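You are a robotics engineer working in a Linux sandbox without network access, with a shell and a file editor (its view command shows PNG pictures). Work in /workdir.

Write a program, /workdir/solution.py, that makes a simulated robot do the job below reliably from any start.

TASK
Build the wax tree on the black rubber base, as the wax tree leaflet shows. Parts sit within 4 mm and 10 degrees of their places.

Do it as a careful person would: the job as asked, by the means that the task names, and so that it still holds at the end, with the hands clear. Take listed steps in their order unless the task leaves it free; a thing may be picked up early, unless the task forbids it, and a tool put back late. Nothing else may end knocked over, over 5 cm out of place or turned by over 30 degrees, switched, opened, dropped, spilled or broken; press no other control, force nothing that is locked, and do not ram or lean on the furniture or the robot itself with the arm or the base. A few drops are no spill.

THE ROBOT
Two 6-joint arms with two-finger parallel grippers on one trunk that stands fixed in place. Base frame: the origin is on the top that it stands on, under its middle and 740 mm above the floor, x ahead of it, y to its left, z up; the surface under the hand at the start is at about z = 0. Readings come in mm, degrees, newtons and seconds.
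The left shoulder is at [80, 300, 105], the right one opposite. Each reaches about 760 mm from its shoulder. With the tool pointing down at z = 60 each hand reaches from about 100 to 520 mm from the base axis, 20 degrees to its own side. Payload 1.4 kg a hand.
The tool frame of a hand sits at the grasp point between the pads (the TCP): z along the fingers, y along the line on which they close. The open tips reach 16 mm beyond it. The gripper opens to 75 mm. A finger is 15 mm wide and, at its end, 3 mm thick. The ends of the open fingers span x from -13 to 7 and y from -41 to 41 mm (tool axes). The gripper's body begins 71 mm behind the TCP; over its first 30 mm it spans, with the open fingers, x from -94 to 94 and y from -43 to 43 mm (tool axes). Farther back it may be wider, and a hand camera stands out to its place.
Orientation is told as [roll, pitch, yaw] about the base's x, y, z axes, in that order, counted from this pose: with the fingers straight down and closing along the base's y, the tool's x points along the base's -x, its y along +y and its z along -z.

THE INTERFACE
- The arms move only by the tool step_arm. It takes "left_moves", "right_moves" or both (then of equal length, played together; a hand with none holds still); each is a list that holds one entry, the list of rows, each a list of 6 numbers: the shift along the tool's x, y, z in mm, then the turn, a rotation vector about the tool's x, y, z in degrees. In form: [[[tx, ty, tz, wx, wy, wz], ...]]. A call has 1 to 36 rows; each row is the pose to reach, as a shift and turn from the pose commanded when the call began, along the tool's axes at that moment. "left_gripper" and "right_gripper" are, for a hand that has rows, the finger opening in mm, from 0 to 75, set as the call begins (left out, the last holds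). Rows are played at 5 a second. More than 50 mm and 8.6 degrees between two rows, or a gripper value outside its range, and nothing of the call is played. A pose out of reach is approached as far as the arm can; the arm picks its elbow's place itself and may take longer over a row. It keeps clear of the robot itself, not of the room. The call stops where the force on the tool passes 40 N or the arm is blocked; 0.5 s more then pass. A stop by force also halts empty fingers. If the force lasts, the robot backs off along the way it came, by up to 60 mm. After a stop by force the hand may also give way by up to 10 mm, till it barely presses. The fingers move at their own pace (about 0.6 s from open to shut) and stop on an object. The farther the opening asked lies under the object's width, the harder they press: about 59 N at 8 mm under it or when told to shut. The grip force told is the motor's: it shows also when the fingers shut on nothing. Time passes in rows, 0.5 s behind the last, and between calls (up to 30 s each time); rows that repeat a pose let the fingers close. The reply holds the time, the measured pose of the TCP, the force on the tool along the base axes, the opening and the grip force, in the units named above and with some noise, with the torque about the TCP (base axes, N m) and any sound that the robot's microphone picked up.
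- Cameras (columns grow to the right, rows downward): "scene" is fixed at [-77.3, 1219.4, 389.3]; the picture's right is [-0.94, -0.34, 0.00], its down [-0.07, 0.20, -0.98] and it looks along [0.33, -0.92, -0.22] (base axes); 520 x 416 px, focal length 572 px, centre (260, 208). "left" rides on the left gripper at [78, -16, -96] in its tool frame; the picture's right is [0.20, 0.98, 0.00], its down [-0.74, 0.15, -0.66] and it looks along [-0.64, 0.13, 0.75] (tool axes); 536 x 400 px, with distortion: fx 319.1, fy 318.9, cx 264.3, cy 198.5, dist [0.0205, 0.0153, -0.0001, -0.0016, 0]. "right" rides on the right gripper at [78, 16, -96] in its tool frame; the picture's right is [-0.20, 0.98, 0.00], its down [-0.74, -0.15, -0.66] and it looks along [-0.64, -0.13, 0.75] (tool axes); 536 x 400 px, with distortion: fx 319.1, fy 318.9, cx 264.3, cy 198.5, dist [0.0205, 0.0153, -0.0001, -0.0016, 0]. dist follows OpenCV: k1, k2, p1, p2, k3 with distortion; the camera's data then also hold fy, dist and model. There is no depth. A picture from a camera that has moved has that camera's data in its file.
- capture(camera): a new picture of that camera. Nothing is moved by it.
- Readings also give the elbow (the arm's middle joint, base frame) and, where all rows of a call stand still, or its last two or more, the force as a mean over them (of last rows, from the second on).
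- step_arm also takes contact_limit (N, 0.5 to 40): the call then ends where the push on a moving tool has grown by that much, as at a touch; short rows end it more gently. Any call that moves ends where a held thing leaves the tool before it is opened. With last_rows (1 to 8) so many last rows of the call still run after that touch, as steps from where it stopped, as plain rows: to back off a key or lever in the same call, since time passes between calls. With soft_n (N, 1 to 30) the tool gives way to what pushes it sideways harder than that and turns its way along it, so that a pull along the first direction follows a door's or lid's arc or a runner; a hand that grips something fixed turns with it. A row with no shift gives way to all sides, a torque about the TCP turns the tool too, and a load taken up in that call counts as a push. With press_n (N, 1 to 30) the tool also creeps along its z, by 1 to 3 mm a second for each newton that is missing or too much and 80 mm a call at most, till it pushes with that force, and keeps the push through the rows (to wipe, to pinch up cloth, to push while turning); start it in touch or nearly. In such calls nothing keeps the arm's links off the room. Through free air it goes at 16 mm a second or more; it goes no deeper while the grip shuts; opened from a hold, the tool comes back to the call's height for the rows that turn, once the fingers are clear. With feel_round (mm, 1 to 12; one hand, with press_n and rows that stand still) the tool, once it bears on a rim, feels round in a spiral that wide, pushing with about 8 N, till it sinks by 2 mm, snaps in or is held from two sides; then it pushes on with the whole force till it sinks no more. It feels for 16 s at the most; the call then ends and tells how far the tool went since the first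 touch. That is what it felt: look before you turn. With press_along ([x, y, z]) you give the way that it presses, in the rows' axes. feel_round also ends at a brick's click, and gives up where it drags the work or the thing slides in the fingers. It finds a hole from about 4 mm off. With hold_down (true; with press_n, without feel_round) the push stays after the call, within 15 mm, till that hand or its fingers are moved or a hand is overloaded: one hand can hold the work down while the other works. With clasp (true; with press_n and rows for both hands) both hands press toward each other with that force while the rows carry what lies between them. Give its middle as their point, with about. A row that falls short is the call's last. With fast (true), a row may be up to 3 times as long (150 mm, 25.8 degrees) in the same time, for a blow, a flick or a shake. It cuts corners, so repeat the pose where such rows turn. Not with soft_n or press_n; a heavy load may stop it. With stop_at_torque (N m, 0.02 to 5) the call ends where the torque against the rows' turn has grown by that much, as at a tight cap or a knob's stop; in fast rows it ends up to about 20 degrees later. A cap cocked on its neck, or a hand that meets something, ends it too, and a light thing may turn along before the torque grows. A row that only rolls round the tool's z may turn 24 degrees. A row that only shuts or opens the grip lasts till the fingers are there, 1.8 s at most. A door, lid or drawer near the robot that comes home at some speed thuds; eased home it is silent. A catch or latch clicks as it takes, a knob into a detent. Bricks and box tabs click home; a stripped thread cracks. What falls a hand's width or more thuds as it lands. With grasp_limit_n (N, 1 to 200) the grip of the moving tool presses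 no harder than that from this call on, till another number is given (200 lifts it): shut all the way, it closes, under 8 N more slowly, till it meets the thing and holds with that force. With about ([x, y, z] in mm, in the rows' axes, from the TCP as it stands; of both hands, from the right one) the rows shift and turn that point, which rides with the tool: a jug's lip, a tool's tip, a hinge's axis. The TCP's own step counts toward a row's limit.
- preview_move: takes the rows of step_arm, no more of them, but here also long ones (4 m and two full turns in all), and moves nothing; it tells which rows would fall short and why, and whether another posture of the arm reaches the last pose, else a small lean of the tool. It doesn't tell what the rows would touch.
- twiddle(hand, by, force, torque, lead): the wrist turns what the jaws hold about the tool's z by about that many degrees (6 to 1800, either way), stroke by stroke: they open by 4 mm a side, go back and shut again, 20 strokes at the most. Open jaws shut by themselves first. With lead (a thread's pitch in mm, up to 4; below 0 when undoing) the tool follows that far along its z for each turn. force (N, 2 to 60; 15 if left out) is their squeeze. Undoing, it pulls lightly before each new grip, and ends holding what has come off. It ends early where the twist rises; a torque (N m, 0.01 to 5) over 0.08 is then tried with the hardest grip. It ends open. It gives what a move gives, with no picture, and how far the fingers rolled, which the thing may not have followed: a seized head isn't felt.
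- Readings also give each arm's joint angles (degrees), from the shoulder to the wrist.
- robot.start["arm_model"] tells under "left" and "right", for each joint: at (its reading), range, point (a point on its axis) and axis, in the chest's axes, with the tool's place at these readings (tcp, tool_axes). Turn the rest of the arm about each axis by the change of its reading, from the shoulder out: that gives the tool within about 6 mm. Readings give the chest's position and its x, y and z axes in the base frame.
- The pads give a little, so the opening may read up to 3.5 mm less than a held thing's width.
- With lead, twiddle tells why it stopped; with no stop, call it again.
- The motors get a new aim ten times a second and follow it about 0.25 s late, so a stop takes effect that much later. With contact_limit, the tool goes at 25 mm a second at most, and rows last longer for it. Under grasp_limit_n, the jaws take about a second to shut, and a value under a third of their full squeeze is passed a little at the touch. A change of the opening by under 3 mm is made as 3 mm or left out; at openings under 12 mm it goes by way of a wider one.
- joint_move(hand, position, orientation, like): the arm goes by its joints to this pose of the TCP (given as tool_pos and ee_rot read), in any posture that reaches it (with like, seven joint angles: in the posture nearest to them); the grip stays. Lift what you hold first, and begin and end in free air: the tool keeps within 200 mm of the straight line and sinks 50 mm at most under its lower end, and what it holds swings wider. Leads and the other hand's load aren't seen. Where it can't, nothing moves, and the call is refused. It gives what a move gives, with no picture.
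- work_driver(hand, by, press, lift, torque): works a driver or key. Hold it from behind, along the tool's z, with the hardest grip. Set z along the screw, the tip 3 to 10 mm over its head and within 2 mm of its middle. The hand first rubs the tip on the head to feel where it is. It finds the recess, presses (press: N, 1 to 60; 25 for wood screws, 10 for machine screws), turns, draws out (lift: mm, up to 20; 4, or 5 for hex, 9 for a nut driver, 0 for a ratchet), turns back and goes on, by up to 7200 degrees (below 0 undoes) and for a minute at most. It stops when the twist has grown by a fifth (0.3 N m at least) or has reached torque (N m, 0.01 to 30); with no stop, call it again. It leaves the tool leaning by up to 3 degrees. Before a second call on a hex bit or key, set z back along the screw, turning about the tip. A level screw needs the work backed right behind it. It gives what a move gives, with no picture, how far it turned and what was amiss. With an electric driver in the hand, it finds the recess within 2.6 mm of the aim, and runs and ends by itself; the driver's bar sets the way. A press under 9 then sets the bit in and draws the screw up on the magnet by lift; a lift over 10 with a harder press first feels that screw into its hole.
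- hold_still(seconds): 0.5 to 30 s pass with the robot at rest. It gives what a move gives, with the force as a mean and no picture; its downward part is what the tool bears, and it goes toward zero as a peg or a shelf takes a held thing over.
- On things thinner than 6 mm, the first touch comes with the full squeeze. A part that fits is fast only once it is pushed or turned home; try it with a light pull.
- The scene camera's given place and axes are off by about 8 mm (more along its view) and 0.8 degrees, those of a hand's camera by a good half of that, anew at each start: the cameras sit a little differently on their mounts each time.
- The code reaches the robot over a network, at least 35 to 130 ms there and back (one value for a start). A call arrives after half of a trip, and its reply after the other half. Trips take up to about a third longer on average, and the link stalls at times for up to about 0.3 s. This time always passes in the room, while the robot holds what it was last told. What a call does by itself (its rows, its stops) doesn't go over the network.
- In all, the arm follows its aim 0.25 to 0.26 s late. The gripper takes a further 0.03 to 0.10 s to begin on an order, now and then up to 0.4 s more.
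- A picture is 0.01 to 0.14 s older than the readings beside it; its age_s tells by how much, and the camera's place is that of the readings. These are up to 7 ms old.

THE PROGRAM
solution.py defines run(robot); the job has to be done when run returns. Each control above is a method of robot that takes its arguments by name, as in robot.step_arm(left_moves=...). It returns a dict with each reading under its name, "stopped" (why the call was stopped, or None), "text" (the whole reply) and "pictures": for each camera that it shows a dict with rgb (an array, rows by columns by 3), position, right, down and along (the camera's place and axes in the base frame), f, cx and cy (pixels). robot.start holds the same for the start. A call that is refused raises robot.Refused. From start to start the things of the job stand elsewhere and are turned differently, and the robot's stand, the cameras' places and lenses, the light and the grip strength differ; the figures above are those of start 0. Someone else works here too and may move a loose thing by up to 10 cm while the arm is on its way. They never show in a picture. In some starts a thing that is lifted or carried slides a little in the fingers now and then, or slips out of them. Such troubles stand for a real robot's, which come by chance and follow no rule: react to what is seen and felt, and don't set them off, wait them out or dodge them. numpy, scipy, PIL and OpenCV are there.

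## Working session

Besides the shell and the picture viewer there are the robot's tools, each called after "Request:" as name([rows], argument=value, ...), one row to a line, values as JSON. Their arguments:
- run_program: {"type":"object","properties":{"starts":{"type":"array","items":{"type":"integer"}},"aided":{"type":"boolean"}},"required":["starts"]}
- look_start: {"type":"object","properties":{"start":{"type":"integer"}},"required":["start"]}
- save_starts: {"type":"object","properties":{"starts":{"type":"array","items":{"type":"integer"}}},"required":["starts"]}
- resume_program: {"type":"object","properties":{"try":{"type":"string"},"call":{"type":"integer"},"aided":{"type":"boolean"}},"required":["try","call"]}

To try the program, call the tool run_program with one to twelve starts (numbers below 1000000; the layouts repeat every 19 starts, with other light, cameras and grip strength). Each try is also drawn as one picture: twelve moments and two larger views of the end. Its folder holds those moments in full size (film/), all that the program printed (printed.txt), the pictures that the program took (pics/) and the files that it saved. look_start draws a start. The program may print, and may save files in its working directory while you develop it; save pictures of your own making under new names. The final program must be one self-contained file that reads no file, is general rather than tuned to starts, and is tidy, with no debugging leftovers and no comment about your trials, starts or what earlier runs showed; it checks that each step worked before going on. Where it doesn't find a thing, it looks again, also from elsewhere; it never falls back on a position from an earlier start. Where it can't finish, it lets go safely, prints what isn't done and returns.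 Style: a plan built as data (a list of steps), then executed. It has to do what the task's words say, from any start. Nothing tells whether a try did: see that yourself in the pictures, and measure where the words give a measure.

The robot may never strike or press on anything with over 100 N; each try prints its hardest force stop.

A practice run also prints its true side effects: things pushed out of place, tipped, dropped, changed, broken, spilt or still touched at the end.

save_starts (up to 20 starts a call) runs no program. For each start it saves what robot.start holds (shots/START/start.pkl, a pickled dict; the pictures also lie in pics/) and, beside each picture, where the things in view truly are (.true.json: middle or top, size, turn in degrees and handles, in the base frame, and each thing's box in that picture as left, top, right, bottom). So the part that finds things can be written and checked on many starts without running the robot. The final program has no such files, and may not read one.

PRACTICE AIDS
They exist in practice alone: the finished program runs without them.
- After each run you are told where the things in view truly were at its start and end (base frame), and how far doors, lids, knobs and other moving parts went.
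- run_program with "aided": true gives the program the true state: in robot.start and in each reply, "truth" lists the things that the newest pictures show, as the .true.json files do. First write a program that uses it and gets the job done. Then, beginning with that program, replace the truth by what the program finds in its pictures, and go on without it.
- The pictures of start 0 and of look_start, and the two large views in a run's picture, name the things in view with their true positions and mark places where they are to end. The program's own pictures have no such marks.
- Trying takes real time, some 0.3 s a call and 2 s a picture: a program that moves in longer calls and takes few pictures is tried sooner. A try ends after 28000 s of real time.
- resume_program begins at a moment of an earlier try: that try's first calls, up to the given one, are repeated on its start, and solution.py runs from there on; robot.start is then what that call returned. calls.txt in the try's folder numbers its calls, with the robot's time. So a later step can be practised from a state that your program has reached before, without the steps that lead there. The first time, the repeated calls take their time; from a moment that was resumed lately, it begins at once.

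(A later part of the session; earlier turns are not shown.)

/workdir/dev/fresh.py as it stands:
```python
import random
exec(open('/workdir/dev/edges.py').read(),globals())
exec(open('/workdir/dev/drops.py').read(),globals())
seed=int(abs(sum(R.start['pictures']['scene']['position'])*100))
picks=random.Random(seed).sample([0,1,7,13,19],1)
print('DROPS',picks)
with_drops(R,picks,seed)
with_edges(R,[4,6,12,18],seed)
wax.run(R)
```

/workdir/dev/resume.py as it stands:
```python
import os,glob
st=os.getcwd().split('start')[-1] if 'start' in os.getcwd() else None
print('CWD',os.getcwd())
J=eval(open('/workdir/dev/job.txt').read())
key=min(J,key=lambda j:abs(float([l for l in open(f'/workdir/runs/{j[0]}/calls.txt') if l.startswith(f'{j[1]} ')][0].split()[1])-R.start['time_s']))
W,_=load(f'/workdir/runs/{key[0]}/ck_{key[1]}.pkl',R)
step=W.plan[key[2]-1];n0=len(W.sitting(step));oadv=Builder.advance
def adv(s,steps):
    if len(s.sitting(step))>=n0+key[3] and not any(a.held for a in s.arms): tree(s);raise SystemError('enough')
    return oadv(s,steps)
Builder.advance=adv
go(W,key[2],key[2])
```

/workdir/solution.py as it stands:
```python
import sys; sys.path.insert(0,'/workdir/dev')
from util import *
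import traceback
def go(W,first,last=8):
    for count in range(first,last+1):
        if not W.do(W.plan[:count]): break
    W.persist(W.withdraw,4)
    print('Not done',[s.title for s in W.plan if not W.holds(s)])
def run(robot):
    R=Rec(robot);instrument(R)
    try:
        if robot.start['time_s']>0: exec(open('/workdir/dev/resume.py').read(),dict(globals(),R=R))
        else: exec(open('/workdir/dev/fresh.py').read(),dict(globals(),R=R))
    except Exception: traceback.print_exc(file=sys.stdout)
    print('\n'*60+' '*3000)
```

```bash
cd /workdir && cp final_candidate_4.py solution.py && wc -l src/*.py dev/wax.py && grep -n "HEADROOM\|OTHER_JOB\|^HAND\|^PALM" src/*.py
```

```text
   126 src/a_geometry.py
   171 src/b_shapes.py
   105 src/c_kinematics.py
   156 src/d_belief.py
   195 src/e_picture.py
   166 src/f_arm.py
   334 src/g_world.py
   229 src/h_pilot.py
   466 src/i_skills.py
   259 src/j_plan.py
  2225 dev/wax.py
  4432 total
src/c_kinematics.py:21:PALM = Shape([slab([(9, -58), (-94, -69), (-94, -100), (9, -100)], 56)])
src/c_kinematics.py:22:HAND = Shape([PALM.points, grid((60, 104), (-30, 30), (-84, -122)), grid((-120, 0), (-40, 40), (-100, -200))])
src/c_kinematics.py:23:HEADROOM = np.where(HAND.points[:, 0] < 0, 13, 2)  # what each of its corners needs over the table
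src/h_pilot.py:21:HAND_BALLS = np.array([(85, 0, -100, 40), (35, 0, -110, 40), (-45, 0, -130, 55), (-85, 0, -166, 50)]
src/h_pilot.py:24:HAND_WIRE, FINGER_WIRES = HAND.wire(30), {side: shape.wire(14) for side, shape in FINGERS.items()}
src/h_pilot.py:36:    OTHER_JOB = (300, 450)  # tall things may stand this far ahead, and this far to the right of the base
src/h_pilot.py:83:        other_job = np.maximum(self.OTHER_JOB[0] - x, y - base + self.OTHER_JOB[1])
src/i_skills.py:98:            costs[can] = np.where((clear > 1) & (body > HEADROOM).all(1), cost, np.inf)
```

```bash
cd /workdir && cat src/c_kinematics.py src/h_pilot.py
```

```text
# ---------------------------------------------------------------- the arms' build
# Joints, from the foot out: swing, shoulder, elbow, wrist pitch, wrist side, roll.

FEET = {'left': (60, 300, 0), 'right': (60, -300, 0)}
LOWEST, HIGHEST = np.array([-145, -85, 25, -88, -88, -118]), np.array([145, 115, 173, 88, 88, 118])
STIFFNESS = np.array([80, 80, 80, 10, 10, 10]) * RAD  # N m for a degree
SWING, SHOULDER = np.eye(6)[:2]
FINGERS_DOWN = np.diag([-1.0, 1, -1, 1])
PINCH = np.array([-1, 0, 9])  # the point between the pads that holds a part


def finger(side):
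    """A finger with its pad at y = 0, from sections of (front z, back x, back z, inner and outer y at front and back)."""
    sections = [(14.79, -5.99, 14.79, -0.36, 2.92, -0.36, 3.07), (-11.83, -30.14, -11.83, 0.91, 7.63, 0.91, 7.36),
                (-52.33, -82.61, -69.66, 2.84, 24.46, 3.67, 32.03), (-55, -80, -60, 2.97, 25.4, 3.2, 12)]
    corners = [[(6.4, a, z), (6.4, b, z), (x, c, back), (x, d, back)] for z, x, back, a, b, c, d in sections]
    return Shape([np.array(a + b) * [1, side, 1] for a, b in zip(corners, corners[1:])])


FINGERS = {side: finger(side) for side in (-1, 1)}
PALM = Shape([slab([(9, -58), (-94, -69), (-94, -100), (9, -100)], 56)])
HAND = Shape([PALM.points, grid((60, 104), (-30, 30), (-84, -122)), grid((-120, 0), (-40, 40), (-100, -200))])
HEADROOM = np.where(HAND.points[:, 0] < 0, 13, 2)  # what each of its corners needs over the table
SELF_BALLS = np.array([(x, side * y, z, r) for side in (-1, 1)  # the robot keeps these off the axes of its own links
                       for x, y, z, r in [(84, 14, -115, 53), (-14, 45, -77, 62), (-4, 44, -6, 46)]])


def forward(joints):
    """The tool's pose in the frame of the foot, and the places of shoulder, elbow and the two wrist joints."""
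    swing, shoulder, elbow, pitch, side, roll = np.moveaxis(np.radians(joints), -1, 0)[..., None]
    out, across = np.cos(swing) * X + np.sin(swing) * Y, np.cos(swing) * Y - np.sin(swing) * X

    def way(angle):
        return np.sin(angle) * out + np.cos(angle) * Z

    wrist, level = way(shoulder + elbow + pitch), way(shoulder + elbow + pitch + np.pi / 2)
    links = [105.05 * Z + 20 * out, 264 * way(shoulder), 252.24 * way(shoulder + elbow - 13.76 * RAD), 74 * wrist]
    knots = np.cumsum(np.stack(links, -2), -2)
    z, sideways = np.cos(side) * wrist + np.sin(side) * across, np.cos(side) * across - np.sin(side) * wrist
    x, y = np.cos(roll) * level + np.sin(roll) * sideways, np.cos(roll) * sideways - np.sin(roll) * level
    T = np.zeros(x.shape[:-1] + (4, 4))
    T[..., :3, :] = np.stack([x, y, z, knots[..., 3, :] + 44 * x + 166.3 * z], -1)
    T[..., 3, 3] = 1
    return T, knots


def inverse(T):
    """The joints for tool poses in the frame of the foot; for a pose too far away the elbow is outside its range."""
    x, z = T[..., :3, 0], T[..., :3, 2]
    centre = T[..., :3, 3] - 44 * x - 166.3 * z - 105.05 * Z
    out = unit(centre * [1, 1, 0])
    across = np.cross(Z, out)
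    slope = np.arctan2((z * out).sum(-1), z[..., 2]) % (2 * np.pi)
    level = np.cos(slope)[..., None] * out - np.sin(slope)[..., None] * Z
    roll = np.arctan2((x * np.cross(z, level)).sum(-1), (x * level).sum(-1))
    far, high = (centre * out).sum(-1) - 74 * np.sin(slope) - 20, centre[..., 2] - 74 * np.cos(slope)
    cosine = (far ** 2 + high ** 2 - 264 ** 2 - 252.24 ** 2) / (2 * 264 * 252.24)
    bend = np.arccos(np.clip(cosine, -1, 1))
    shoulder = np.arctan2(far, high) - np.arctan2(252.24 * np.sin(bend), 264 + 252.24 * cosine)
    elbow = bend + 13.76 * RAD
    side = np.arcsin(np.clip((z * across).sum(-1), -1, 1))
    return np.stack([heading(out) * RAD, shoulder, elbow, slope - shoulder - elbow, side, roll], -1) / RAD


def leeway(joints):
    """About how many degrees are left till a joint's range ends or the hand meets its own arm."""
    T, knots = forward(joints)
    balls = np.einsum('...ij,kj->...ki', T[..., :3, :3], SELF_BALLS[:, :3]) + T[..., None, :3, 3] - knots[..., :1, :]
    left = np.minimum(joints - LOWEST, HIGHEST - joints).min(-1)
    for link, girth in (knots[..., 1:2, :] - knots[..., :1, :], 0), (-knots[..., :1, :], 11):
        along = np.clip((balls * link).sum(-1) / (link * link).sum(-1), 0, 1)[..., None]
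        left = np.minimum(left, (norm(balls - along * link, axis=-1) - SELF_BALLS[:, 3] - girth).min(-1) / 3)
    return left


def jacobian(joints):
    """The tool's motion in its own axes for a degree of each joint."""
    T = forward(joints + 0.01 * np.eye(7, 6, -1))[0]
    return six_of(inv(T[0]) @ T[1:]).T / 0.01


def weight_torque(joints):
    T, knots = forward(joints + 0.01 * np.eye(7, 6, -1))
    energy = 9.81e-3 * (knots[..., 2] @ [0.7, 1.2, 0.725, 0.625] + 0.75 * T[:, 2] @ [-40, 0, -95, 1])
    return (energy[1:] - energy[0]) / (0.01 * RAD)


def friction(joints):
    """By how many degrees each joint trails its aim, as it turns backward and as it turns forward."""
    load = weight_torque(joints) / STIFFNESS
    return np.array([0.45, 0.48, 0.5, 0.78, 0.66, 0.78]) + 0.15 * np.abs(load) + np.outer([-0.025, 0.025], load)


def raised(joints, height):
    """The joints that have the pads higher up; the hand tips as far as it must to get there."""
    pinch = forward(joints)[0] @ shift(PINCH)
    across = carry(turn(joints[0] * Z), Y) @ pinch[:3, :3]
    tips = np.arange(-30, 31, 2)
    options = inverse(shift(height * Z) @ pinch @ turn(np.outer(tips, across)) @ shift(-PINCH))
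    return options[np.argmax(np.minimum(leeway(options), 3) - np.abs(tips) / 100)]


def grasp_pose(height, yaw, tilt):
    """The tool's pose when it pinches an upright axis at a height; a positive tilt lowers the camera."""
    return shift(height * Z) @ turn(np.multiply.outer(yaw, Z)) @ turn(np.multiply.outer(tilt, -Y)) @ FINGERS_DOWN @ shift(-PINCH)
# ---------------------------------------------------------------- getting about

def posture(reach, height, yaw, tilt):
    return inverse(shift(reach * X) @ grasp_pose(height, yaw, tilt))


def view_postures():
    ahead = np.array([posture(*choice) for choice in grid(range(130, 560, 60), range(70, 330, 50), (-50, -25, 0, 25, 50),
                                                           range(-20, 71, 15))])
    ahead = ahead[leeway(ahead) > 4]
    swings = np.random.default_rng(0).uniform(0, 20, len(ahead))
    return np.vstack([ahead + np.outer(swings + first, SWING) for first in range(-120, 120, 20)])


TUCKED, ALOFT, VIEWS = posture(150, 180, 0, 14), posture(300, 340, 0, 55), view_postures()
PARKED = np.vstack([TUCKED + np.outer([0, 30, 60, 90], SWING), posture(300, 200, 0, 20) + 80 * SWING])  # for the left arm
MAST = np.array([(-0.25 * z, 0, z, 65) for z in range(20, 500, 60)])
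COLUMNS = np.array([(x, y, z, 66) for x, y, _ in FEET.values() for z in (20, 60, 100)])
LINK_BALLS = np.array([(*np.maximum(1 - np.abs(np.arange(4) - at), 0), radius) for at, radius in  # as blends of the joints' places
                       [(0.6, 50), (0.8, 50), (1, 70), (1.2, 65), (1.4, 55), (1.6, 50), (1.8, 47), (2, 47), (2.5, 45), (3, 45)]])
HAND_BALLS = np.array([(85, 0, -100, 40), (35, 0, -110, 40), (-45, 0, -130, 55), (-85, 0, -166, 50)]
                      + [(x, side * y, z, r) for side in (-1, 1)
                         for x, y, z, r in [(-5, 38, -2, 32), (-20, 35, -45, 54), (-60, 30, -75, 55)]])
HAND_WIRE, FINGER_WIRES = HAND.wire(30), {side: shape.wire(14) for side, shape in FINGERS.items()}
TABLE = grid(range(0, 620, 40), range(-480, 740, 40), [20])


def hand_wire(opening):
    return np.vstack([HAND_WIRE] + [wire + side * opening / 2 * Y for side, wire in FINGER_WIRES.items()])


class Pilot(World):
    """Moves the arms clear of all things, and points their cameras."""

    LEAFLET_FOOT = 460  # till the leaflet is found, it is taken to stand right behind the parts and all across the table
    OTHER_JOB = (300, 450)  # tall things may stand this far ahead, and this far to the right of the base
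    MOST_VIEWS = 45

    def __init__(self, robot):
        super().__init__(robot)
        self.dice = np.random.default_rng(0)

    @staticmethod
    def arm_balls(arm, joints=None):
        joints = arm.joints if joints is None else joints
        links = LINK_BALLS[:, :4] @ carry(arm.foot.place(), forward(joints)[1])
        return np.r_[np.c_[links, LINK_BALLS[:, 4]], np.c_[carry(arm.poses(joints), HAND_BALLS[:, :3]), HAND_BALLS[:, 3]]]

    def obstacles(self, skipped=()):
        return np.vstack([MAST, COLUMNS] + [thing.balls() for thing in self.things if thing not in skipped])

    def load_balls(self, arm):
        balls = np.vstack([np.zeros((0, 4))] + [thing.balls() for thing in self.load(arm)])
        return np.c_[carry(inv(arm.tool.place()), balls[:, :3]), balls[:, 3]]

    def clearance(self, arm, joints, opening, balls, load=True):
        """For each posture, the distance of hand, load and forearm from the nearest of some balls; 60 at the most.
        Right behind the pads, the gap between the fingers counts as a part of the hand."""
        local = carry(inv(arm.poses(joints)), balls[:, :3])
        near = (np.abs(local - [-8, 0, -75]) - balls[:, 3:] < [172, 130, 185]).all(-1)
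        points, gaps = local[near], np.full(near.shape, np.inf)
        x, y, z = points.T
        folded = np.c_[x, np.maximum(np.abs(y) - opening / 2, np.where((z < 0) & (x > -35), 3, -opening)), z]
        from_fingers = np.maximum(FINGERS[1].distance(folded), norm(np.maximum(folded * [1, -1, 1] - [6.4, 0, 15], 0), axis=1))
        gaps[near] = np.min([from_fingers, HAND.distance(points)]
                            + [norm(points - ball[:3], axis=1) - ball[3] for ball in self.load_balls(arm) if load], axis=0)
        knots = carry(arm.foot.place(), forward(joints)[1])
        for ball in LINK_BALLS:
            gaps = np.minimum(gaps, cdist(ball[:4] @ knots, balls[:, :3]) - ball[4])
        return np.minimum((gaps - balls[:, 3]).min(1), 60)

    def corners(self, arm, joints, opening, load=True):
        balls = [ball[:3] + ball[3] * np.r_[np.eye(3), -np.eye(3)] for ball in self.load_balls(arm) if load]
        return carry(arm.poses(joints), np.vstack([hand_wire(opening)] + balls))

    def room(self, corners):
        """How far hands are from the leaflet, from where the next job may be, and from the robot's back."""
        x, y, z = np.moveaxis(corners, -1, 0)
        leaflet = (corners - self.LEAFLET_FOOT * X) @ SHEET[:3, 2]
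        for found in self.loose('leaflet')[-1:]:
            leaflet = LEAFLET.distance(carry(inv(found.pose), corners.reshape(-1, 3))).reshape(x.shape)
        base = max([thing.pose[1, 3] for thing in self.loose('base')], default=FEET['left'][1])
        other_job = np.maximum(self.OTHER_JOB[0] - x, y - base + self.OTHER_JOB[1])
        return np.minimum(np.minimum(leaflet, other_job), x + 120).min(-1)

    def route(self, arm, goal, opening, balls):
        """The postures through which the way to a goal is short and clear, and many postures along that way."""
        ends = np.array([arm.joints, goal])
        stops = [*ends, *arm.trail[-6:], *(TUCKED + np.outer(self.dice.uniform(0, 30) + np.arange(-105, 90, 30), SWING))]
        for joints in *ends, ends.mean(0):
            stops += [joints + share * (toward - joints) * (1 - SWING) for toward in (ALOFT, TUCKED) for share in (0.2, 0.5, 1)]
            stops += [raised(joints, 40), raised(joints, 100), joints + 20 * SWING, joints - 20 * SWING, joints - 15 * SHOULDER]
        stops = np.array(stops)
        counts = 2 + (norm((stops[:, None] - stops) * [1, 1, 1, 0.7, 0.5, 0.3], axis=-1) / 2).astype(int)

        def margins(way):
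            corners = self.corners(arm, way, opening)
            return np.c_[self.clearance(arm, way, opening, balls), corners[..., 2].min(1) - Ground.CLUTTER - 6,
                         self.room(corners), 4 * leeway(way)]

        def risk(way):
            left = margins(way)
            return np.inf if (left < least).any() else (np.maximum(28 - left[:, :3], 0) ** 2).sum() / 15

        costs, ways, least = counts + 5.0, {}, np.minimum(margins(ends).min(0), 12) - 4
        while True:
            before, legs, last = dijkstra(costs, indices=0, return_predecessors=True)[1], [], 1
            if before[last] < 0:
                raise Trouble(f'the {arm.side} arm has no free way')
            while last:
                legs.insert(0, (before[last], last))
                last = before[last]
            if all(leg in ways for leg in legs):
                return [stops[last] for _, last in legs], np.vstack([ways[leg] for leg in legs])
            for leg in set(legs) - set(ways):
                ways[leg] = np.linspace(*stops[list(leg)], counts[leg])
                costs[leg] += risk(ways[leg])

    def drive(self, arm, goal, opening=None):
        """Takes an arm to a posture, round the things and the other arm."""
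        balls = np.r_[self.obstacles(self.load(arm)), self.arm_balls(arm.mate)]
        for joints in self.route(arm, goal, max(arm.opening, opening or 0), balls)[0]:
            arm.trail.append(arm.joints)
            arm.glide(joints, opening)

    def travel(self, arm, goal, opening=None):
        """Takes an arm to a posture; the other arm folds up and swings aside first if it is in the way."""
        other, width = arm.mate, max(arm.opening, opening or 0)
        way = np.vstack([self.route(arm, goal, width, self.obstacles(self.load(arm)))[1], raised(goal, -50)])

        def gap(joints):
            return min(self.clearance(arm, way, width, self.arm_balls(other, joints)).min(), 50)

        if gap(other.joints) < 50:
            self.drive(other, max(PARKED * np.where(SWING, np.sign(other.stand[1, 3]), 1), key=gap))
        self.drive(arm, goal, opening)

    @staticmethod
    def in_sight(arm, views, points, radius):
        """For each posture and point: whether a ball there is in plain view past the open fingers, and the way to it."""
        cameras, lens = arm.poses(views) @ arm.camera.pose, arm.lens
        back = inv(arm.camera.pose)
        hand = [Solid('black', shape, back @ shift(side * 37.5 * Y)) for side, shape in FINGERS.items()]
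        free = cv2.distanceTransform(np.pad(1 - lens.paint(hand + [Solid('black', PALM, back)]), 1), cv2.DIST_L2, 3)
        seen = carry(inv(cameras).astype(np.float32), points.astype(np.float32))
        pixels = seen[..., :2] / np.maximum(seen[..., 2:], 1) * lens.focal + lens.centre + 1
        column, row = np.moveaxis(np.clip(pixels, 0, lens.size + 1).astype(int), -1, 0)
        return free[row, column] * seen[..., 2] > radius * lens.focal[0], points - cameras[:, None, :3, 3]

    def coverage(self, arm, views, things):
        """How well, from 0 to 1, each posture shows each spot of the table, and each of some things from a new side."""
        plain, ways = self.in_sight(arm, views, np.vstack([TABLE] + [thing.middle() for thing in things]), 22)
        far = norm(ways, axis=-1)
        shares = plain * np.clip((420 - far) / 130, 0, 1) * np.clip(-2.5 * ways[..., 2] / far - 0.8, 0, 1)
        for i, thing in enumerate(things, len(TABLE)):
            for before in thing.misses + thing.sights * (not thing.checked) if self.oriented(arm) else self.bearings:
                shares[:, i] *= ways[:, i] @ before < (Thing.APART - 0.02) * far[:, i]
        return shares

    def best_view(self, arm, views, merits, balls):
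        """The posture of the highest merit that is well clear of all things and has a way to it, and that merit."""
        for batch in np.array_split(np.argsort(-merits)[:1500], 15):
            corners = self.corners(arm, views[batch], 75)
            clear = (self.clearance(arm, views[batch], 75, balls) > 40) & (self.room(corners) > 25)
            for i in batch[clear & (corners[..., 2].min(1) > 85) & (merits[batch] > 0)][:1]:
                with suppress(Trouble):
                    self.route(arm, views[i], 75, balls)
                    return merits[i], views[i]
        return 0, None

    def survey(self, found, views=MOST_VIEWS):
        """Looks over the table till `found()` holds and no thing is in doubt; first where things were lost or are known to be."""
        fresh = np.ones(len(TABLE))
        for _ in range(views):
            doubtful = [thing for thing in self.things if (thing.misses or not thing.checked) and len(thing.misses) < 3
                        and not isinstance(thing.parent, Tool) and not any(below.misses for below in thing.stack()[1:])]
            if found() and not any(thing.proven for thing in doubtful) and all(map(self.oriented, self.arms)):
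                break
            landmarks = [thing for thing in self.things if thing.proven and not thing.kind.foot]
            anchors = self.losses or [thing.middle() for thing in self.things if thing.proven] or [self.arms[0].tool.place()[:3, 3]]
            away = norm((TABLE[:, None] - anchors)[..., :2], axis=-1).min(1)
            weights = np.r_[fresh * (0.02 + 1 / (1 + (away / 130) ** 4)) * (not found()),
                            [3 + 12 * thing.proven for thing in doubtful]]
            options = []
            for arm in self.arms if self.loose('base') else self.arms[:1]:
                stride = norm((VIEWS - arm.joints) * [1, 1, 1, 0.5, 0.5, 0.3], axis=1)
                some = (stride > 12) & (self.dice.random(len(VIEWS)) < 0.33)
                if self.oriented(arm):
                    merits = self.coverage(arm, VIEWS[some], doubtful) @ weights * (0.3 if arm.held else 1)
                else:
                    merits = self.coverage(arm, VIEWS[some], landmarks)[:, len(TABLE):].sum(1) * 30
                balls = np.r_[self.obstacles(self.load(arm)), self.arm_balls(arm.mate, TUCKED)]
                options.append((*self.best_view(arm, VIEWS[some], merits / (1 + (stride[some] / 70) ** 2), balls), arm))
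            merit, view, arm = max(options, key=lambda option: option[0])
            if not merit:
                break
            self.travel(arm, view, None if arm.held else 75)
            covered = self.coverage(arm, arm.joints[None], doubtful)[0] * self.oriented(arm)
            verdicts, eye = self.look(arm, explore=True), arm.camera.place()[:3, 3]
            fresh *= 1 - 0.8 * covered[:len(TABLE)]
            for thing in itertools.compress(doubtful, covered[len(TABLE):] > 0.5):
                if thing.parent:  # it may be hidden by the rest of the tree
                    thing.note(thing.misses or thing.sights, eye)
                elif thing not in verdicts:
                    self.judge(thing, False, eye)
        for thing in [thing for thing in self.things if not thing.proven]:
            self.forget(thing)
        self.ground.end = max([self.ground.end] + [wheel.pose[1, 3] + CUP_CIRCLE for wheel in self.loose('wheel')])

    def watch(self, arm, point, goal):
        """Brings the other camera to where it sees a point from the side while an arm works there; gives its arm or none."""
        other = arm.mate
        views = np.vstack([other.joints, VIEWS])
        plain, ways = (a[:, 0] for a in self.in_sight(other, views, point[None], 42))
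        far, sight = norm(ways, axis=1), unit(point - (arm.poses(goal) @ arm.camera.pose)[:3, 3])
        merits = plain * norm(np.cross(unit(ways), sight), axis=1) ** 2 / np.maximum(far, 220)
        solids = [solid._replace(pose=arm.poses(goal) @ inv(arm.tool.place()) @ solid.pose) for solid in arm.solids()]
        solids += [Solid('', thing.kind.shape, thing.place()) for thing in self.things if thing is not arm.held]
        for spot in point, point + 12 * Z:
            hidden = np.zeros(plain.sum(), bool)
            for _, shape, pose in solids:
                hidden |= np.isfinite(shape.hit(carry(inv(pose), spot), -unit(ways[plain]) @ pose[:3, :3]))
            merits[plain] *= 1 - 0.5 * hidden
        merits /= 1 + norm(views - other.joints, axis=1) ** 0.5 / 25
        balls = np.r_[self.obstacles(), self.arm_balls(arm), self.arm_balls(arm, goal)]
        merit, view = self.best_view(other, views, merits, balls)
        if merit and norm(view - other.joints) > 0:
            self.drive(other, view, 75)
        return [other] if merit else []
```

```bash
cd /workdir && cat src/i_skills.py
```

```text
# ---------------------------------------------------------------- picking and putting

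Transfer = namedtuple('Transfer', 'cost arm thing grasp width seat', defaults=[None] * 5)
NO_TRANSFER = Transfer(np.inf)
Offset = namedtuple('Offset', 'beside height tilt twist')


def cheapest(transfers):
    return min(transfers, key=lambda transfer: transfer.cost, default=NO_TRANSFER)


def erect(kind, place):
    """The place from which a part is drawn up: a slanted stem would jam in its hole."""
    if not kind.foot or fallen(place):
        return place
    pivot = kind.depth / 2 * Z
    return shift(carry(place, pivot)) @ turn(heading(place[:3, 0]) * Z) @ shift(-pivot)


def gripping(place, grasps):
    """The tool's poses for grasps on a part at a place. However a fallen part has rolled, the fingers close on the level."""
    poses = place @ grasps
    back = -heel(poses)[..., None] * unit(np.cross(Y, poses[..., 2, :3])) * fallen(place)
    return poses @ shift(PINCH) @ turn(back) @ shift(-PINCH)


class Seat(namedtuple('Seat', 'parent pose play datum tenant', defaults=[180, None, None])):
    """Where a part belongs: a pose on another thing or on the table, and the twist that it may have there.
    With a datum, the pose counts as if the parent were in line with that thing. A tenant has to be moved out first."""

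    @property
    def fineness(self):
        """The twist to aim for."""
        return 0.2 + self.play / 5

    def place(self):
        below = self.parent.place() if self.parent else np.eye(4)
        twist = Seat(None, below).offset(self.datum).twist if self.datum else 0
        return below @ turn(twist * Z) @ self.pose

    def turns(self, thing):
        """The seats in which a thing looks as it does in this one; if it sits there already, the nearest alone."""
        seats = [self._replace(pose=self.pose @ turn(yaw * Z)) for yaw in range(0, 360, thing.kind.period or 20)]
        if self.parent and thing.parent is self.parent:
            return [min(seats, key=lambda seat: norm(seat.pose - thing.pose))]
        return seats

    def offset(self, thing):
        pose = inv(self.place()) @ thing.place()
        return Offset(norm(pose[:2, 3]), pose[2, 3], lean(pose), wrap(heading(pose[:3, 0]), thing.kind.period or 1))

    def midway(self, thing):
        """The place between a thing in this seat and where it should be."""
        return thing.place() @ motion(six_of(inv(thing.place()) @ self.turns(thing)[0].place()) / 2)

    def distance(self, thing):
        return norm(np.multiply(self.offset(thing), [1, 1, 0.1, 0.1]))

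    def has_home(self, thing):
        """Whether a thing is all the way in, however it is twisted."""
        beside, height, tilt, _ = self.offset(thing)
        return max(beside, abs(height)) < 2.5 and tilt < 18

    def skews(self, thing):
        return abs(self.offset(thing).twist) > self.play

    def holds(self, thing):
        """Whether a thing sits within the 4 mm and 10 degrees that are asked for."""
        beside, height, tilt, twist = self.offset(thing)
        return np.hypot(beside, height) < 4 and max(tilt, abs(twist)) < 10


class Fitter(Pilot):
    """Takes parts and sets them into their seats."""

    AWKWARD = 90  # a transfer that costs more may be better made by way of the table
    WIDE, NARROW = 24, 12  # how much wider than a part the fingers open
    PLOUGH, TIPS = 8, 15.3  # their opening when they push a part, and how far they reach beyond the tool's centre
    SQUEEZE, TOUCH = 30, 4  # N
    TOPPLE = 35  # a pattern that heels by this angle falls on its face
    GROPING = {'contact_limit': 25}  # for moves down among the boards
    CREEP = [0.2, 0.05, 0.2, 0.4, 1, 0.4]  # how a part may shift between the pads as it is pulled or pushed

    def hold_costs(self, arm, poses, opening, balls):
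        """How awkward it is to work in each pose; infinite where it can't be done.
        Till a part is held, the joints keep some leeway in reserve, as no grasp turns out quite as planned."""
        joints = arm.solve(poses)
        costs, left = np.full(poses.shape[:-2], np.inf), leeway(joints)
        can = left > (0.7 if arm.held else 4)
        if can.any():
            clear, corners = self.clearance(arm, joints[can], opening, balls, False), self.corners(arm, joints[can], opening, False)
            berths = np.minimum(5 - hand_wire(opening)[:, 2] / 3, 12)  # the tips are guided more finely than the rest
            scrape = (self.ground.height(corners, berths) - corners[..., 2]).max(1)
            body, elbow, left = carry(poses[can], HAND.points)[..., 2], joints[can][:, 2], left[can]
            wants = [7 - left, 9 - clear, 4.5 - clear, scrape, scrape - 5, 40 - body.min(1), 25 - self.room(corners), 80 - elbow]
            cost = (30 / left + [1, 1 / 3, 10, 1 / 3, 4, 1 / 60, 1 / 15, 1 / 150] @ np.maximum(wants, 0) ** 2
                    + 3 * (norm(poses[can][:, :3, 3] - arm.stand[:3, 3], axis=1) / 400) ** 4)
            costs[can] = np.where((clear > 1) & (body > HEADROOM).all(1), cost, np.inf)
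        return costs

    def gape(self, thing, width):
        return width + (self.NARROW if thing.parent or fallen(thing.pose) else self.WIDE)

    @staticmethod
    def grips(kind, place):
        """For each way to grip a part at a place: the width, the tool's poses, and how awkward each of them is.
        With the camera tilted far up, the part hides its own lower end."""
        for grip in kind.grips:
            headings = grip.headings or heading(place[2]) + np.arange(0, 360, 180 if fallen(place) else 10)
            yaws, tilts = grid(headings, range(-120, 121) if fallen(place) else range(-60, 76, 5)).T
            costs = grip.cost + np.minimum(((tilts - 22) / 14) ** 2, 25) + 2 * np.clip(-15 - tilts, 0, 25)
            yield grip.width, place @ grasp_pose(grip.height, yaws, tilts), costs

    @staticmethod
    def grabs(kind, place):
        """Like `grips`, for taking a fallen part from above at any angle, which is good enough to shift it."""
        points, choices = carry(place, kind.shape.wire(2)), grid((0, 180), (-40, -30, -15, 0, 15, 30, 40))
        for slant, aside in grid(range(-75, 91, 15), (-5, 0, 5)):
            frame = shift(carry(place, kind.grips[0].height * Z)) @ turn((heading(place[:3, 2]) + slant) * Z) @ shift(aside * X)
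            along, across, _ = carry(inv(frame), points).T
            low, high = np.percentile(across[np.abs(along) < 6], [0, 100])
            poses = frame @ shift((low + high) / 2 * Y) @ grasp_pose(0, *choices.T)
            yield high - low, poses, abs(slant) / 8 + 2 * abs(aside) + (choices[:, 1] / 20) ** 2

    def transfers(self, thing, place, seats, grips=None):
        """For each seat the easiest way to get a thing into it from a place with one grasp; the tips keep off the ground."""
        best, balls, ground = [NO_TRANSFER] * len(seats), self.obstacles([thing]), carry(place, thing.kind.shape.points)[:, 2].min()
        stages = np.array([[place], [erect(thing.kind, place)]])
        for arm, (width, poses, costs) in itertools.product(self.arms, grips or self.grips(thing.kind, place)):
            gape, roll, poses = self.gape(thing, width), np.abs(heel(poses)), gripping(place, inv(place) @ poses)
            tips = carry(poses, grid((-7, 7), (-gape / 2, gape / 2), [self.TIPS]))[..., 2].min(1)
            rise = np.maximum(np.clip(poses[:, 2] @ np.r_[PINCH, 1] - 6, ground + 1, ground + 3.5) - tips, 0)
            grasps = inv(place) @ shift(np.outer(rise, Z)) @ poses
            costs = (np.where(roll < 25, costs + rise + (roll / 5) ** 2, np.inf)
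                     + self.hold_costs(arm, stages @ grasps, gape, balls).max(0))
            for tried in thing.tries if norm((place - thing.place())[:3, 3]) < 3 else ():
                alike = np.einsum('nij,ij->nj', grasps[:, :3, 1:3], tried[:3, 1:3]) ** 8
                costs += alike[:, 0] * (8 * alike[:, 1] + 30 * fallen(place))
            can = np.isfinite(costs)
            if can.any():
                best = [cheapest([rival, self.delivery(arm, thing, grasps[can], costs[can], width, seat)])
                        for rival, seat in zip(best, seats)]
        return best

    def delivery(self, arm, thing, grasps, costs, width, seat):
        """The best of some grasps for working at a seat."""
        turns, balls = seat.turns(thing), self.obstacles([thing, seat.tenant] + self.borne(thing))
        poses = np.array([turned.place() for turned in turns])[:, None] @ grasps
        costs = costs + self.hold_costs(arm, poses, width + self.NARROW, balls) + 40 * bool(seat.tenant)
        way, grasp = np.unravel_index(costs.argmin(), costs.shape)
        return Transfer(costs.min(), arm, thing, grasps[grasp], width, turns[way])

    def space(self, points, balls):
        """How much free table there is round each point."""
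        from_balls = (cdist(points, balls[:, :3]) - balls[:, 3]).min(1)
        return np.min([self.ground.margin(points), self.ground.end - points[:, 1],
                       self.room(points[:, None]) - 40, from_balls], axis=0)

    def rests(self, thing, pose):
        """Seats on free spots of the table that have a thing as in a pose, but at all headings.
        A pattern is best taken up from its face, so one whose faces are upright is heeled over till it topples."""
        balls, shape = self.obstacles([thing] + self.borne(thing)), thing.kind.shape
        if thing.kind.foot and abs(heel(pose)) < self.TOPPLE:
            pose = turn((self.TOPPLE - heel(pose)) * unit(np.cross(pose[:3, 1], Z))) @ pose
        pose = shift(-np.r_[carry(pose, shape.middle)[:2], carry(pose, shape.points)[:, 2].min()]) @ pose
        points, seats = Ground.POINTS, []
        space = self.space(points, balls) - shape.radius
        merits = np.minimum(space, 60) - np.abs(points[:, 0] - 320) / 8 - norm(points - thing.middle(), axis=1) / 20
        for _ in range(6):
            if space.max() > 8:
                spot = points[space > 8][merits[space > 8].argmax()]
                seats += [Seat(None, shift(spot) @ turn(yaw * Z) @ pose) for yaw in range(0, 360, 30)]
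                space[norm(points - spot, axis=1) < 100] = 0
        return seats

    def relay(self, thing, seats):
        """The transfer to the place on the table from which a thing is best brought to one of its seats."""
        kind, place = thing.kind, thing.place()

        def sequel(pose):
            if kind.foot:
                pose = shift([*pose[:2, 3], 3]) @ turn((heading(pose[:3, 2]) + 90) * Z) @ tipped(*ON_FACE)
            return min(cheapest(self.transfers(thing, pose, seats)).cost, 300) + 100 * bool(kind.foot and not fallen(place))

        firsts = self.transfers(thing, place, self.rests(thing, place), fallen(place) and self.grabs(kind, place))
        return cheapest(first._replace(cost=first.cost + sequel(first.seat.pose)) for first in firsts if first.cost < np.inf)

    def servo(self, arm, look, goal, point, tolerance, patience=30):
        """Nudges an arm till `look()` shows it in the posture `goal()`. The tolerance widens as the tries go by."""
        least = np.inf
        for tries in range(patience):
            look()
            rates = arm.strictness(point, tolerance)
            error = norm(rates @ (goal() - arm.joints))
            least = min(least, error)
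            if least > 3 + 40 / (1 + tries) and tries > 3:
                break
            if error < 1.3 + 1.5 * tries / patience or not arm.mend(goal(), rates):
                return
        raise Astray(f'the {arm.side} hand does not come to rest at its goal')

    def confirm(self, arms, *things):
        """Looks with some arms, makes sure that their pictures do not speak against some things, and gives all that they show."""
        judged, seen = [], []
        for arm in arms:
            verdicts = self.look(arm, steady=seen)
            judged += verdicts
            seen += filter(verdicts.get, verdicts)
        for thing in things:
            if thing not in seen and (thing in judged or thing not in self.things):
                raise Trouble(f'the {thing.name} is not where it should be')
        return seen

    def eye(self, arms, target, *things):
        """Like `confirm`, but the target, or some of the stack that it belongs to, has to be seen."""
        if not any(seen.stack()[-1] is target.stack()[-1] for seen in self.confirm(arms, target, *things)):
            self.judge(target.stack()[-1], False, arms[0].camera.place()[:3, 3])
            raise Trouble(f'the {target.name} is not in sight')

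    def shake(self, thing):
        """Allows for what a touch may have done to a thing and to all below it."""
        for each in thing.stack():
            each.loosen(self.jolt(each) * (0.05 if each.parent else 0.005))

    def approach(self, arm, thing, grasp, width):
        """Brings the open fingers down round a thing. A fallen one may be out of sight behind a board."""
        def goal(height):
            return raised(arm.solve(gripping(thing.place(), grasp)), height)

        thing.tries.append(grasp)
        self.travel(arm, goal(65), self.gape(thing, width))
        self.confirm([arm], thing)
        arm.glide(goal(32), pace=0.6)
        look, options = (self.confirm, self.GROPING) if fallen(thing.place()) else (self.eye, {})
        look([arm], thing)
        arm.glide(goal(3), pace=0.6, **options)

    def seize(self, arm, thing, grasp, width):
        """Shuts the fingers on the thing between them; on the tree it does so gently. A fallen thing is tried even
        if something keeps the hand from the very spot, and it may swing round between the pads."""
        askew = fallen(thing.place())
        with suppress(Astray if askew else ()):
            self.servo(arm, lambda: self.confirm([arm], thing), lambda: arm.solve(gripping(thing.place(), grasp)), PINCH,
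                       [0.4, 0.4, 1.5, 0.8, 0.8, 2] if thing.parent else [0.9, 0.9, 1.5, 2, 2, 3], 6 if askew else 30)
        arm.grip(0, grasp_limit_n=self.TOUCH if thing.parent else self.SQUEEZE)
        self.shake(thing)
        if not (2 if askew else width - 4) < arm.opening < width + 4:
            arm.grip(self.gape(thing, width))
            if askew:
                self.judge(thing, False, arm.camera.place()[:3, 3])
            raise Trouble(f'the fingers did not close on the {thing.name}')
        thing.attach(arm.tool)
        arm.held, arm.deliveries = thing, 0
        thing.loosen(self.slide(thing, [1.5, 1.5, 1, 10, 5, 10] if askew else [0.4, 1.2, 0.4, 2, 1.5, 3]))
        self.confirm([arm], thing)

    def stem_is_free(self, arm):
        """Whether the lower end of the held pattern shows."""
        picture, colour = self.capture(arm), arm.held.kind.colour
        end = picture.paint([Solid(colour, Shape([stem(5)]), arm.held.seen_from(arm.camera)[0])])
        return cv2.mean(picture.likeness[colour], end)[0] > 0.2

    def pick(self, arm, thing, grasp, width):
        """Takes a thing up. A pattern that brings its board along is put back."""
        home, plugged = Seat(thing.parent, thing.pose), thing.kind.foot and not fallen(thing.pose)
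        self.approach(arm, thing, grasp, width)
        self.seize(arm, thing, grasp, width)
        if home.parent:
            arm.grip(0, grasp_limit_n=self.SQUEEZE)
        if plugged and slanted(thing.place()):
            arm.glide(raised(arm.solve(erect(thing.kind, thing.place()) @ inv(thing.pose)), 1), pace=0.4, straight=True)
        below = arm.joints
        arm.lift(55)
        thing.loosen(self.slide(thing, self.CREEP))
        self.confirm([arm], thing)
        if plugged and arm.opening > 2 and not self.stem_is_free(arm):
            arm.glide(below, pace=0.3, straight=True)
            self.release(arm, home)
            raise Trouble(f'the {thing.name} sticks in its hole')

    def move(self, arm, thing, grasp, width, seat):
        self.pick(arm, thing, grasp, width)
        self.deliver(arm, [seat])

    def strokes(self, thing):
        """The ways to push a thing toward free table with the fingertips, as (cost, arm, first pose, last pose)."""
        balls, points = self.obstacles([thing]), carry(thing.pose, thing.kind.shape.wire(2))
        centre = carry(thing.pose, thing.kind.grips[0].height * Z) * (1 - Z)
        angles = grid(range(-40, 41, 10), (-20, 0, 20), range(0, 360, 20))
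        hands = turn(angles * Z) @ turn(angles * (1 - Z)) @ FINGERS_DOWN @ shift(-self.TIPS * Z)
        tips = carry(hands, grid((-7, 7), (-7, 7), [self.TIPS]))[..., 2].min(1)
        hands = shift(np.outer(max(points[:, 2].min(), 0) + 0.5 - tips, Z)) @ hands
        for frame in shift(centre) @ turn(np.outer(range(0, 360, 15), Z)):
            along, across, _ = carry(inv(frame), points).T
            spots = carry(frame, np.outer([along[np.abs(across) < 8].min() - 10, 20, 40, 60], X))
            space = self.space(spots[1:], balls)
            for arm in self.arms if space[-1] > 8 else ():
                poses = shift(spots)[:, None] @ hands
                costs = self.hold_costs(arm, poses, self.PLOUGH, balls).max(0) + tips ** 2 / 2
                best = costs.argmin()
                yield costs[best] + (np.maximum(8 - space, 0) ** 2).sum() - min(space[-1], 40), arm, poses[0, best], poses[-1, best]

    def sweep(self, thing):
        """Pushes a thing out of a tight spot, where it has to be found anew. Tells whether there was a way."""
        cost, arm, *poses = min(self.strokes(thing), key=lambda stroke: stroke[0], default=(np.inf, None))
        if cost > 2 * self.AWKWARD:
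            return False
        self.travel(arm, raised(arm.solve(poses[0]), 50), self.PLOUGH)
        for pose in poses:
            self.look(arm)
            arm.glide(arm.solve(pose), pace=0.3, straight=True, **self.GROPING)
        arm.lift(55)
        if thing in self.things:
            self.forget(thing)
        return True

    def straighten(self, arm, thing, grasp, width, seat):
        """Turns a part in its seat till it is in line, unless a close look shows that it is."""
        self.approach(arm, thing, inv(thing.place()) @ seat.midway(thing) @ grasp if thing.kind.foot else grasp, width)
        self.confirm([arm], thing)
        if seat.skews(thing):
            (self.square if thing.kind.foot else self.turn_back)(arm, thing, grasp, width, seat)
        self.leave([arm], thing)

    def square(self, arm, thing, grasp, width, seat):
        """Lets the pads bring a pattern into line without gripping it."""
        self.servo(arm, lambda: self.look(arm), lambda: arm.solve(seat.place() @ grasp), PINCH, [0.6, 0.6, 1.5, 1.5, 1.5, 1.5])
        for opening in width + 4, width, width + 4, self.gape(thing, width):
            arm.grip(opening, grasp_limit_n=self.TOUCH)
        thing.pose = seat.pose
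        thing.loosen(2 * self.jolt(thing))

    def turn_back(self, arm, thing, grasp, width, seat):
        self.seize(arm, thing, grasp, width)
        place = shift(Z / 2) @ seat.place()
        with suppress(Trouble):
            self.servo(arm, lambda: self.look(arm), lambda: arm.solve(place @ inv(thing.pose)), thing.pose[:3, 3],
                       [0.5, 0.5, 1, 0.6, 0.6, seat.fineness])
        self.release(arm, seat)

    def deliver(self, arm, seats):
        """Brings the held thing to the easiest of some seats. If this grasp is no good for that, it goes on the table."""
        thing = arm.held

        def best(choices):
            return cheapest(self.delivery(arm, thing, inv(thing.pose)[None], 0, arm.opening, seat) for seat in choices)

        arm.deliveries += 1 + len(thing.misses)
        transfer = best(seats if arm.deliveries < 4 else [])
        for pose in [np.eye(4)] * (not thing.kind.foot) + [thing.place(), FINGERS_DOWN @ thing.pose]:
            if transfer.cost > self.AWKWARD and arm.deliveries > 1:
                transfer = cheapest([transfer, best(self.rests(thing, pose))])
        if transfer.cost == np.inf:
            raise Trouble(f'the {thing.name} sits badly in the hand')
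        if transfer.seat.parent:
            self.put(arm, transfer.seat)
        else:
            self.lay(arm, transfer.seat)

    def release(self, arm, seat):
        """Lets go in two stages, so that the part sinks into its seat between the pads."""
        thing = arm.held
        for opening in arm.opening + np.array([3.3, self.NARROW]):
            arm.grip(opening)
        arm.held = None
        thing.attach(seat.parent)
        thing.pose = shift((seat.pose - thing.pose)[2, 3] * Z) @ thing.pose
        thing.loosen(variance([0.3, 0.3, 2, 3, 3, 3] if seat.parent else [1.5, 1.5, 1.5, 3, 3, 3]))

    def leave(self, arms, thing):
        """Takes the first arm's open hand off a part on the tree, and sees how the part sits."""
        self.shake(thing.parent)
        self.confirm(arms)
        arms[0].lift(50)
        self.shake(thing)
        for below in thing.stack()[1:-1]:
            below.come_to_rest()
        self.eye(arms, thing.parent, thing)

    def lose(self, arm, seats):
        """Gives up the thing that has left a hand. If it was over a seat, it is looked for there first."""
        thing, arm.held = arm.held, None
        for seat in sorted(seats, key=lambda seat: seat.distance(thing))[:1]:
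            if seat.offset(thing).beside < 5:
                thing.attach(seat.parent)
                thing.pose, thing.misses = seat.pose, [Z]
                return
        self.forget(thing)

    def lay(self, arm, seat):
        """Lays the held thing down on the table, and draws the fingers out lengthwise, in case it leans on one.
        A pattern that has toppled has to be found anew."""
        thing = arm.held
        self.travel(arm, raised(arm.solve(seat.pose @ inv(thing.pose)), 45))
        self.look(arm)
        arm.glide(raised(arm.solve(seat.pose @ inv(thing.pose)), 2), pace=0.4, straight=True)
        thing.tries.clear()
        self.release(arm, seat)
        if thing.kind.foot and abs(heel(seat.pose)) < 2 * self.TOPPLE:
            self.forget(thing)
        arm.glide(raised(arm.solve(arm.tool.place() @ shift(-25 * Z)), 1), pace=0.4, straight=True)
        arm.lift(35)
        self.look(arm)

    def put(self, arm, seat):
        """Lines the held part up over its seat, lowers it well into it, and lets go. The tree is loose and bears no push."""
        thing, depth = arm.held, arm.held.kind.depth

        def tip():
            return thing.pose[:3, 3]

        def entry():
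            return arm.solve(seat.place() @ shift((depth - 1) * Z) @ inv(thing.pose))

        def gap():
            """How far over the rim the part is lined up; the longer the arm's lever, the more its nudges stray."""
            return max(arm.rates(tip())[2, 1] ** 2 / 12, 3)

        def hover(extra=0):
            return entry() + SHOULDER * (1 + gap() + extra) / arm.rates(tip())[2, 1]

        def height():
            return seat.offset(thing).height

        def look():
            self.eye(eyes, seat.parent, thing)

        def feel():
            thing.loosen(self.slide(thing, self.CREEP))
            self.shake(seat.parent)
            look()

        def enter():
            self.servo(arm, look, hover, tip(), [0.25, 0.25, gap() / 2, 1.3, 1.3, seat.fineness])
            above, level = arm.joints, seat.place()
            for _ in range(3):
                arm.sink(tip(), height() - depth + 4.2)
                feel()
                beside = seat.offset(thing).beside
                tipping = lean(inv(level) @ seat.place()) * bool(thing.kind.foot)  # a stem on a cup's rim tips the wheel
                if height() < depth - max(1.5 + 2 * tipping, 2.5) and beside < 2.5:
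                    return True
                if beside > (0.9 if height() > depth - 1.2 else 2.5) or tipping > 0.9:
                    break
            arm.nudge((above - arm.joints) * SHOULDER)
            feel()
            return False

        self.travel(arm, raised(entry(), 45))
        self.confirm([arm], thing, seat.parent)
        eyes = [arm] + self.watch(arm, carry(seat.place(), (depth + 5) * Z), entry())
        look()
        arm.glide(hover(gap()), pace=0.6, straight=True)
        if not any(enter() for _ in range(4)):
            raise Trouble(f'the {thing.name} does not find its seat')
        for force in [] if thing.kind.foot else [0, 2, 6]:
            if height() < 3.5:
                break
            way = arm.rates(tip())[:3, 1]
            if not force and (height() - 2) * norm(way[:2]) < -way[2]:
                arm.sink(tip(), height() - 2)
            else:
                arm.press(raised(arm.joints, 1 - height()), tip(), force)
            feel()
        self.release(arm, seat)
        self.leave(eyes, thing)
```

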